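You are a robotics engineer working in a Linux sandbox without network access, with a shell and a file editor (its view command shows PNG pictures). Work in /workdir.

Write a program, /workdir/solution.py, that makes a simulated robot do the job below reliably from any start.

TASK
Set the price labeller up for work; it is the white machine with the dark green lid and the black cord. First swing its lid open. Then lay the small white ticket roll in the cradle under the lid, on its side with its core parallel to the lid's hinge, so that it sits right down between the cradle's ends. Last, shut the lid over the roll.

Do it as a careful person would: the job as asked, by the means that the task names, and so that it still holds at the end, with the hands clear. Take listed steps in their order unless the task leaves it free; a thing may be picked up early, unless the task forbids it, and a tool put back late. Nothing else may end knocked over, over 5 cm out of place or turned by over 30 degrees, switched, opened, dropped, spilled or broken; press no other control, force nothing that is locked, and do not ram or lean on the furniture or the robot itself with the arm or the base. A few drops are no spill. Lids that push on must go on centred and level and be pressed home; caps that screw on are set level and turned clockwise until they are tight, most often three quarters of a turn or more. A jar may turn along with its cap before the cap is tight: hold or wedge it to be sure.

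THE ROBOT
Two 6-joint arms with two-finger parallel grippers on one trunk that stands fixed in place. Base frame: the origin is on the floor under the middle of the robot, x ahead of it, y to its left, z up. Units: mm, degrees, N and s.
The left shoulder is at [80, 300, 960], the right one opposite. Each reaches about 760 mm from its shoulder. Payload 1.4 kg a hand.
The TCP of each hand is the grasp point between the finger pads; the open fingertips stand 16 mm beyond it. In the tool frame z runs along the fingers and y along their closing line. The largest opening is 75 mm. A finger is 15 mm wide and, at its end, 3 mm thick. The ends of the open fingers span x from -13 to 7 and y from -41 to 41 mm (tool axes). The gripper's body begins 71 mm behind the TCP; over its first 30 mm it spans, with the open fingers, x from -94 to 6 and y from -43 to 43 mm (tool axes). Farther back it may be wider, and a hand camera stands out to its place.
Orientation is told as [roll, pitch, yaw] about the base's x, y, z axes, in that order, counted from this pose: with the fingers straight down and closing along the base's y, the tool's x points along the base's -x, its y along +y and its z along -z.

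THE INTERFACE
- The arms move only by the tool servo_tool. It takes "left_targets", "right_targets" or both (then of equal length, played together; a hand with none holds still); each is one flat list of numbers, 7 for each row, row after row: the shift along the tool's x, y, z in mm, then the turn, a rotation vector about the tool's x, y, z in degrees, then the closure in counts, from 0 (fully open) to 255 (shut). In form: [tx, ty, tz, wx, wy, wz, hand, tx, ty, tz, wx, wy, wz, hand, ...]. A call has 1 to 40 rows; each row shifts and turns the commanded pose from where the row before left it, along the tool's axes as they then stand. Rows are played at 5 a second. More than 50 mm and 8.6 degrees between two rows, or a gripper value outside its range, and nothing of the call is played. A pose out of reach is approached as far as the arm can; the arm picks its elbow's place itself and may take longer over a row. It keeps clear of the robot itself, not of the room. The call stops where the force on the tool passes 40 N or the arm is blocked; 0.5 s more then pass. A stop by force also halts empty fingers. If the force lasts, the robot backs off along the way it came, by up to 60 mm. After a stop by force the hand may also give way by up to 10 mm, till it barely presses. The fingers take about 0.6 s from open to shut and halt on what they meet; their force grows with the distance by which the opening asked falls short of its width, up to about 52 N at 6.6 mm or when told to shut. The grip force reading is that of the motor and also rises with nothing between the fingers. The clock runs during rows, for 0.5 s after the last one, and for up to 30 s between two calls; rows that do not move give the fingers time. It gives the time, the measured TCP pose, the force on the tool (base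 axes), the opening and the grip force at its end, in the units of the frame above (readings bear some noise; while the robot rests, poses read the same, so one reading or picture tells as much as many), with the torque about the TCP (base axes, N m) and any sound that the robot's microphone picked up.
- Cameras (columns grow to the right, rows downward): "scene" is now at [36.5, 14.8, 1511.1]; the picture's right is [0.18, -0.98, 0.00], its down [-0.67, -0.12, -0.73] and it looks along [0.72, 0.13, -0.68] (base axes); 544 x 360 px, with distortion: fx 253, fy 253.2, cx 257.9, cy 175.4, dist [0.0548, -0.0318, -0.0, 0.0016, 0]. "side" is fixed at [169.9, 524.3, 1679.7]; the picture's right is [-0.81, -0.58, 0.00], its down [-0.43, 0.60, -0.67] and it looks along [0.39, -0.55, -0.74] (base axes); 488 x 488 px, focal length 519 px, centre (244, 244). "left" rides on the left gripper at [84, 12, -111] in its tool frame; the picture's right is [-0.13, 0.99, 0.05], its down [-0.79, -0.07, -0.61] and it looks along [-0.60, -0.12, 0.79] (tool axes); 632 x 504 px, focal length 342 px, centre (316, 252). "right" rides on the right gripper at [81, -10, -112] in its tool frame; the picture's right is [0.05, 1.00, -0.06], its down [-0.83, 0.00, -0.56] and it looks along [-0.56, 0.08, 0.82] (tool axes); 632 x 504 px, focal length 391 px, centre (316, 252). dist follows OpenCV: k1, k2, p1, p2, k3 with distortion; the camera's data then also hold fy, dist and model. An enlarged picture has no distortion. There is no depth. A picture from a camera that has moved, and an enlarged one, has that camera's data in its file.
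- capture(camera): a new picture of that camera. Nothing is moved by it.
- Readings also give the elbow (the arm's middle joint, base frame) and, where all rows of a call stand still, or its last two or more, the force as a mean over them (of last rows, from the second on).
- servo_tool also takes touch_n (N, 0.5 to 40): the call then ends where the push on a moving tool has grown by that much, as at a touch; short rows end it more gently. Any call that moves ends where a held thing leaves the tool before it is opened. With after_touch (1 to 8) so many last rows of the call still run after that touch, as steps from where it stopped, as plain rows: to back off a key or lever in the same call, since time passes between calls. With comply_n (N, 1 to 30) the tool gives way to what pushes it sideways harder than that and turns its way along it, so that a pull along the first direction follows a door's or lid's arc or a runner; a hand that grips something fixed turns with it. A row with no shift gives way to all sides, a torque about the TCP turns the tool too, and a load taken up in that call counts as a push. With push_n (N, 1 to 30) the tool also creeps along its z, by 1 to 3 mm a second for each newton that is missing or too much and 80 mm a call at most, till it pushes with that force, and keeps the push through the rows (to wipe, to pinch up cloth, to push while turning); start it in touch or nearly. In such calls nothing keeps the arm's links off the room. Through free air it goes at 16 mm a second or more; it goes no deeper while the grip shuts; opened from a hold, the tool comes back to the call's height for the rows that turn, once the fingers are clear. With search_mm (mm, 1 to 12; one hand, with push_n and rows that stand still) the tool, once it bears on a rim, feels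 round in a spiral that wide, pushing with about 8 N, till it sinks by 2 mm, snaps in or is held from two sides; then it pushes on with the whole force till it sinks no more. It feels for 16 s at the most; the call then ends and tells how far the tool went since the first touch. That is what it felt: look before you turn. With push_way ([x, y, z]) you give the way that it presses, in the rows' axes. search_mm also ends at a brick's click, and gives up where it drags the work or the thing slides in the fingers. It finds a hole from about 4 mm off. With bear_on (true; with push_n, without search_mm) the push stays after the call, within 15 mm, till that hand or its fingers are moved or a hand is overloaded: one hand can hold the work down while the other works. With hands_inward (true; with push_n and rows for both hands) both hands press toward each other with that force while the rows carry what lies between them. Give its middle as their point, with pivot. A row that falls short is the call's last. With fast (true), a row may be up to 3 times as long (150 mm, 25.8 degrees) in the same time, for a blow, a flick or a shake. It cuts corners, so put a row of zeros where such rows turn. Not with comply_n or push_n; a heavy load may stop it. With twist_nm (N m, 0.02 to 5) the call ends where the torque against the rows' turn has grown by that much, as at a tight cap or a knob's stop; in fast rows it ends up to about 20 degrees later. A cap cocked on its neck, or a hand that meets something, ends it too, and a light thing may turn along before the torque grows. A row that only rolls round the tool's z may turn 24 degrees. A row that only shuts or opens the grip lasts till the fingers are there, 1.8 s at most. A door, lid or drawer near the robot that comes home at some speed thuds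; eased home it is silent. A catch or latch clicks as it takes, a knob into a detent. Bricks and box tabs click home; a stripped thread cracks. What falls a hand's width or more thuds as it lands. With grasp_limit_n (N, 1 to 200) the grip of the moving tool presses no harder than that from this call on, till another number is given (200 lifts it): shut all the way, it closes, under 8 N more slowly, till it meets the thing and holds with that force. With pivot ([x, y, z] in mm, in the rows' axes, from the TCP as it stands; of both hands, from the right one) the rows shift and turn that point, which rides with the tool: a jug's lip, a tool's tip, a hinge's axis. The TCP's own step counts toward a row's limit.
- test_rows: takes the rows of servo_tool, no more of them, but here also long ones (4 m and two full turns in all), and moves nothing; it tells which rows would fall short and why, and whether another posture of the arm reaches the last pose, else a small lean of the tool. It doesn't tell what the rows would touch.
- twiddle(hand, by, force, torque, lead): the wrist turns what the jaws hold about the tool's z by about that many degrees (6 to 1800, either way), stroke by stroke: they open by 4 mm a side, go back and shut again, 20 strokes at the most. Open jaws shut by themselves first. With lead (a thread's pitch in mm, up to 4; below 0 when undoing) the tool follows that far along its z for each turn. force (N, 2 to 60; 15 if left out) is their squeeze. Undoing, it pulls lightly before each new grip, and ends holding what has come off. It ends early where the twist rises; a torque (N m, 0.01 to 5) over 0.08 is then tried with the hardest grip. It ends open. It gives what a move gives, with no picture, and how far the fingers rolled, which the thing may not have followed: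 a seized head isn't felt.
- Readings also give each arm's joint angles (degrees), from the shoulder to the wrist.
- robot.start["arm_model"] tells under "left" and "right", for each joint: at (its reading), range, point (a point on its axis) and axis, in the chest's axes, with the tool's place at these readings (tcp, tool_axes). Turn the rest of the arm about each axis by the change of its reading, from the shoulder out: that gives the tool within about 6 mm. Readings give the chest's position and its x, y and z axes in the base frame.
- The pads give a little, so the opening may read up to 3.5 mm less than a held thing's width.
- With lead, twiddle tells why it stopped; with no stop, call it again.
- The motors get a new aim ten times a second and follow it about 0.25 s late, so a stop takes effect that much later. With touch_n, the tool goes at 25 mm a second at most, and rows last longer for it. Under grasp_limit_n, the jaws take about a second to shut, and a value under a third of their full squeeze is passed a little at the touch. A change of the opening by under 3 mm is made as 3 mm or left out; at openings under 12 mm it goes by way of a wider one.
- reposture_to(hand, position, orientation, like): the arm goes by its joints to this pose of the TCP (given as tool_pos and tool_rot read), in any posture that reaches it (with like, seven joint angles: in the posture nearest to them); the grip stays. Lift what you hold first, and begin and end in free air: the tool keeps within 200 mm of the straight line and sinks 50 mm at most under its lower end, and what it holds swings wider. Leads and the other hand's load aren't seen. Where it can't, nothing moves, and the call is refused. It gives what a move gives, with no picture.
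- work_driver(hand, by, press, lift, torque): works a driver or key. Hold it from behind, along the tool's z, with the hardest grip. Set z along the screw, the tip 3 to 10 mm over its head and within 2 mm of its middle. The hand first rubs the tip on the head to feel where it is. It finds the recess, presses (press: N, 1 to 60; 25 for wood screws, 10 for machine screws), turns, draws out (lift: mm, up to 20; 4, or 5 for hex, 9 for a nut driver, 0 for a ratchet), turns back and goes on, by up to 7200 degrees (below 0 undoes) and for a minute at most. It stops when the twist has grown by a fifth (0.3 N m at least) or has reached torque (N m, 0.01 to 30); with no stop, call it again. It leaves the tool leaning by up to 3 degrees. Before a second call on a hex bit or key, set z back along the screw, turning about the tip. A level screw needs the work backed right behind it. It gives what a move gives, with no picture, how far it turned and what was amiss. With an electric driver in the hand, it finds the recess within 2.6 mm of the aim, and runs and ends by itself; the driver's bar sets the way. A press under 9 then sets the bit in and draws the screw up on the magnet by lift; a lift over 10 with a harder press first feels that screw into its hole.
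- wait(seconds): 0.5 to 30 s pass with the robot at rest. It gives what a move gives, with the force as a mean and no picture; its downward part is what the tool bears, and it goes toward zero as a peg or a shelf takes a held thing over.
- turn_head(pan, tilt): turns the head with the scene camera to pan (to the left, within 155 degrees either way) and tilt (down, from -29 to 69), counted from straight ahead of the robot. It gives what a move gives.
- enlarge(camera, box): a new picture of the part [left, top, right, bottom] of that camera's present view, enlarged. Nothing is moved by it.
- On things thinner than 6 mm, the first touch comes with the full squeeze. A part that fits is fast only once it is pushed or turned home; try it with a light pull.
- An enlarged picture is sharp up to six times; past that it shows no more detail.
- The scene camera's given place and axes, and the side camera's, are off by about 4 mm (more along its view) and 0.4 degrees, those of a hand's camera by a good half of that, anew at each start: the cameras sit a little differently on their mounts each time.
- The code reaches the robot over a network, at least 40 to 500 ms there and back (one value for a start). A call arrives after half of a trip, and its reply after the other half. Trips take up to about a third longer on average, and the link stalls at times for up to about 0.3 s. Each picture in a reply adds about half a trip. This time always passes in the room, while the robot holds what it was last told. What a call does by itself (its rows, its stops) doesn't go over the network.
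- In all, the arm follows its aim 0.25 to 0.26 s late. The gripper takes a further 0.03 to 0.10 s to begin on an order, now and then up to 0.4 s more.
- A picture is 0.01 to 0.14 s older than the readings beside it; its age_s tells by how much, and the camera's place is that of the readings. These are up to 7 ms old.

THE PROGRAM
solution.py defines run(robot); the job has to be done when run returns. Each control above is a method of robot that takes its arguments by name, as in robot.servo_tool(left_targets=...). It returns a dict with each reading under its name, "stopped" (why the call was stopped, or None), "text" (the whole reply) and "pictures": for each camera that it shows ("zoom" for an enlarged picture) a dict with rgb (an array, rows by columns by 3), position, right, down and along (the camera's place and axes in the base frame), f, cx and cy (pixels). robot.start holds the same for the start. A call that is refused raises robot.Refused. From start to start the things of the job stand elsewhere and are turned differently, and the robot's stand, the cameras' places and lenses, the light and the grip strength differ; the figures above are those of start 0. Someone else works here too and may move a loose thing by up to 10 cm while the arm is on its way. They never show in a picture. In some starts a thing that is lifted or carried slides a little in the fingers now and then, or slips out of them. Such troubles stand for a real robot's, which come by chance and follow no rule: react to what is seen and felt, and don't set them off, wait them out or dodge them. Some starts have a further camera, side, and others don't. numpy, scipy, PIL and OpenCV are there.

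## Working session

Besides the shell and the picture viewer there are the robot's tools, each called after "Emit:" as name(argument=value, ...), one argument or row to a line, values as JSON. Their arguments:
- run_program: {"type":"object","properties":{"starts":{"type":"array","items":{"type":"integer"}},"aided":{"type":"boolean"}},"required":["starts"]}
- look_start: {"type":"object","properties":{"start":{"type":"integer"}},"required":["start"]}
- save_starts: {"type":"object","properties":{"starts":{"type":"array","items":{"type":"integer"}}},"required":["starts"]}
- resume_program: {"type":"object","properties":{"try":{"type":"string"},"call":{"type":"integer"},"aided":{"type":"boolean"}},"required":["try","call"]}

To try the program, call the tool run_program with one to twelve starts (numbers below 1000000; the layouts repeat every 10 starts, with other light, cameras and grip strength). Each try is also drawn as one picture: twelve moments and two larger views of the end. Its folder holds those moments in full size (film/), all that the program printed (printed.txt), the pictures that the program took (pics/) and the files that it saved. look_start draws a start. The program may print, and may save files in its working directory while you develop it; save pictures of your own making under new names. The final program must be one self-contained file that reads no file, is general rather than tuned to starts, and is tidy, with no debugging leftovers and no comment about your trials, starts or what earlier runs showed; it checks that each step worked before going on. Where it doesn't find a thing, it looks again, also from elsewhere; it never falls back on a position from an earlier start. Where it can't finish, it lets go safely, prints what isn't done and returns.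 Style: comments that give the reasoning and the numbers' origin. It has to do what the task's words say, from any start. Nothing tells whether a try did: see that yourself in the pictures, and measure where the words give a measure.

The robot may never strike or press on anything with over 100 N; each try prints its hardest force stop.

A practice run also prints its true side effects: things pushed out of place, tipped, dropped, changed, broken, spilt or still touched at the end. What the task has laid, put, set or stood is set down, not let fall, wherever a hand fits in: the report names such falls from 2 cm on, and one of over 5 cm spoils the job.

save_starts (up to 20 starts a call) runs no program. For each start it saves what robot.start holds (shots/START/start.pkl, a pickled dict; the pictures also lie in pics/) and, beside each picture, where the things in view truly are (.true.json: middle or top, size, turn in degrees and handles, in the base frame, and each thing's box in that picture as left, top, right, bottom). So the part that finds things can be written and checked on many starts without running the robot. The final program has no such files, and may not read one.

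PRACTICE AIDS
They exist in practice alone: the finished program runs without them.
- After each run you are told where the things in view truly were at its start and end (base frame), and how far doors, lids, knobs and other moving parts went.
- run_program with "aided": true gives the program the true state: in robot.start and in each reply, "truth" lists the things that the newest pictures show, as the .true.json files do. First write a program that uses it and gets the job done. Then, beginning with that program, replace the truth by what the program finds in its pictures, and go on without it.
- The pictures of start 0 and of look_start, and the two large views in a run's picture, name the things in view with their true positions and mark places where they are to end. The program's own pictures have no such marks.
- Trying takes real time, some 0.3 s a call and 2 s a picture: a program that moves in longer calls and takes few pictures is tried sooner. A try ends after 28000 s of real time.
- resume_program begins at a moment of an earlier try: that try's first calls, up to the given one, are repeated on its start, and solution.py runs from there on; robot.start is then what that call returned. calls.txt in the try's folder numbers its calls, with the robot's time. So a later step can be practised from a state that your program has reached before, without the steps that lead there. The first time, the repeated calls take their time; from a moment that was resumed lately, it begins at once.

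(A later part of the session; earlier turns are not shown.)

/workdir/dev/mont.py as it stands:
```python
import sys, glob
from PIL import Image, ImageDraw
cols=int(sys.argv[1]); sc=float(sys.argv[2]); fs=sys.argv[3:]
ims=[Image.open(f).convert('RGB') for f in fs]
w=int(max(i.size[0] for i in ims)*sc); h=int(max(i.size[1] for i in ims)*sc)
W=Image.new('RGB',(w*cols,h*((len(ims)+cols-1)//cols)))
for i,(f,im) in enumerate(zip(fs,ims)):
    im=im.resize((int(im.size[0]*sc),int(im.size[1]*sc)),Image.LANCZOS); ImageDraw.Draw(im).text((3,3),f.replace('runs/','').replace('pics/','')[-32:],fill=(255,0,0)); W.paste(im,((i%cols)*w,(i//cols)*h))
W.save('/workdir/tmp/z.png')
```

```bash
cd /workdir; grep -H . runs/036_*/printed.txt; python3 dev/mont.py 4 0.62 $(for d in runs/036_*; do ls $d/pics/*_zoom.png | tail -2 | head -1; done)
```

```text
(no output)
```

View /workdir/tmp/z.png

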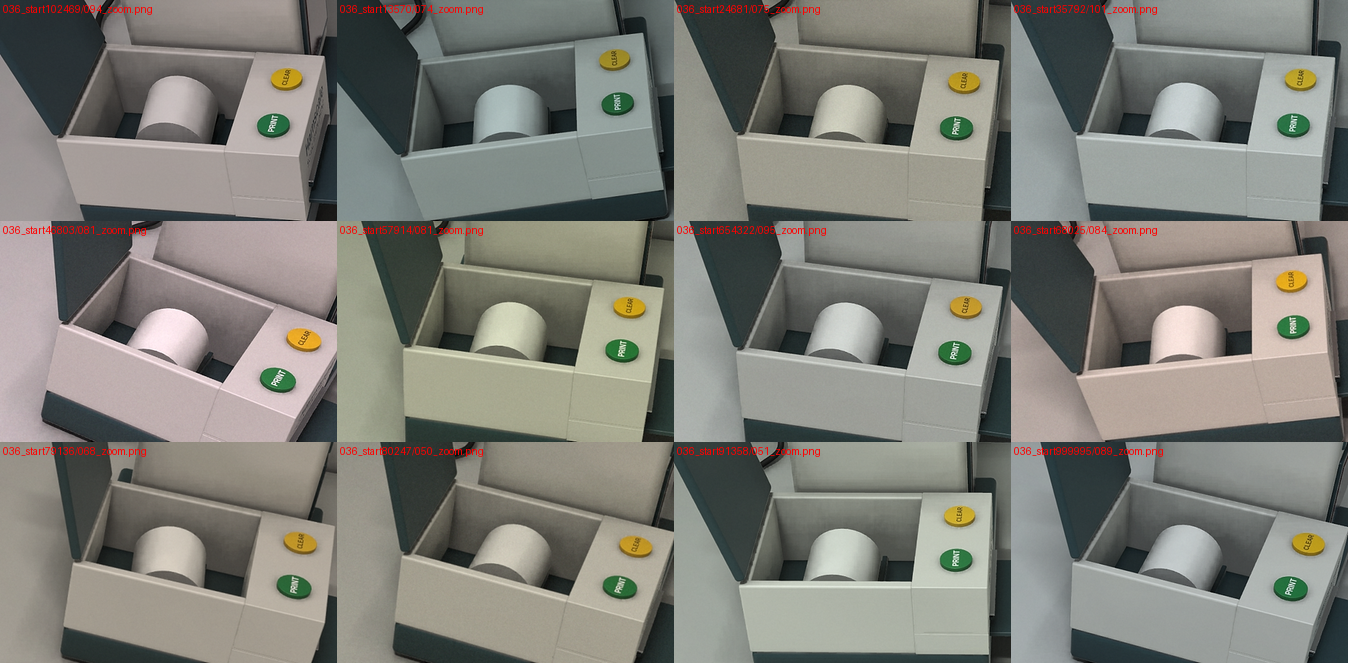

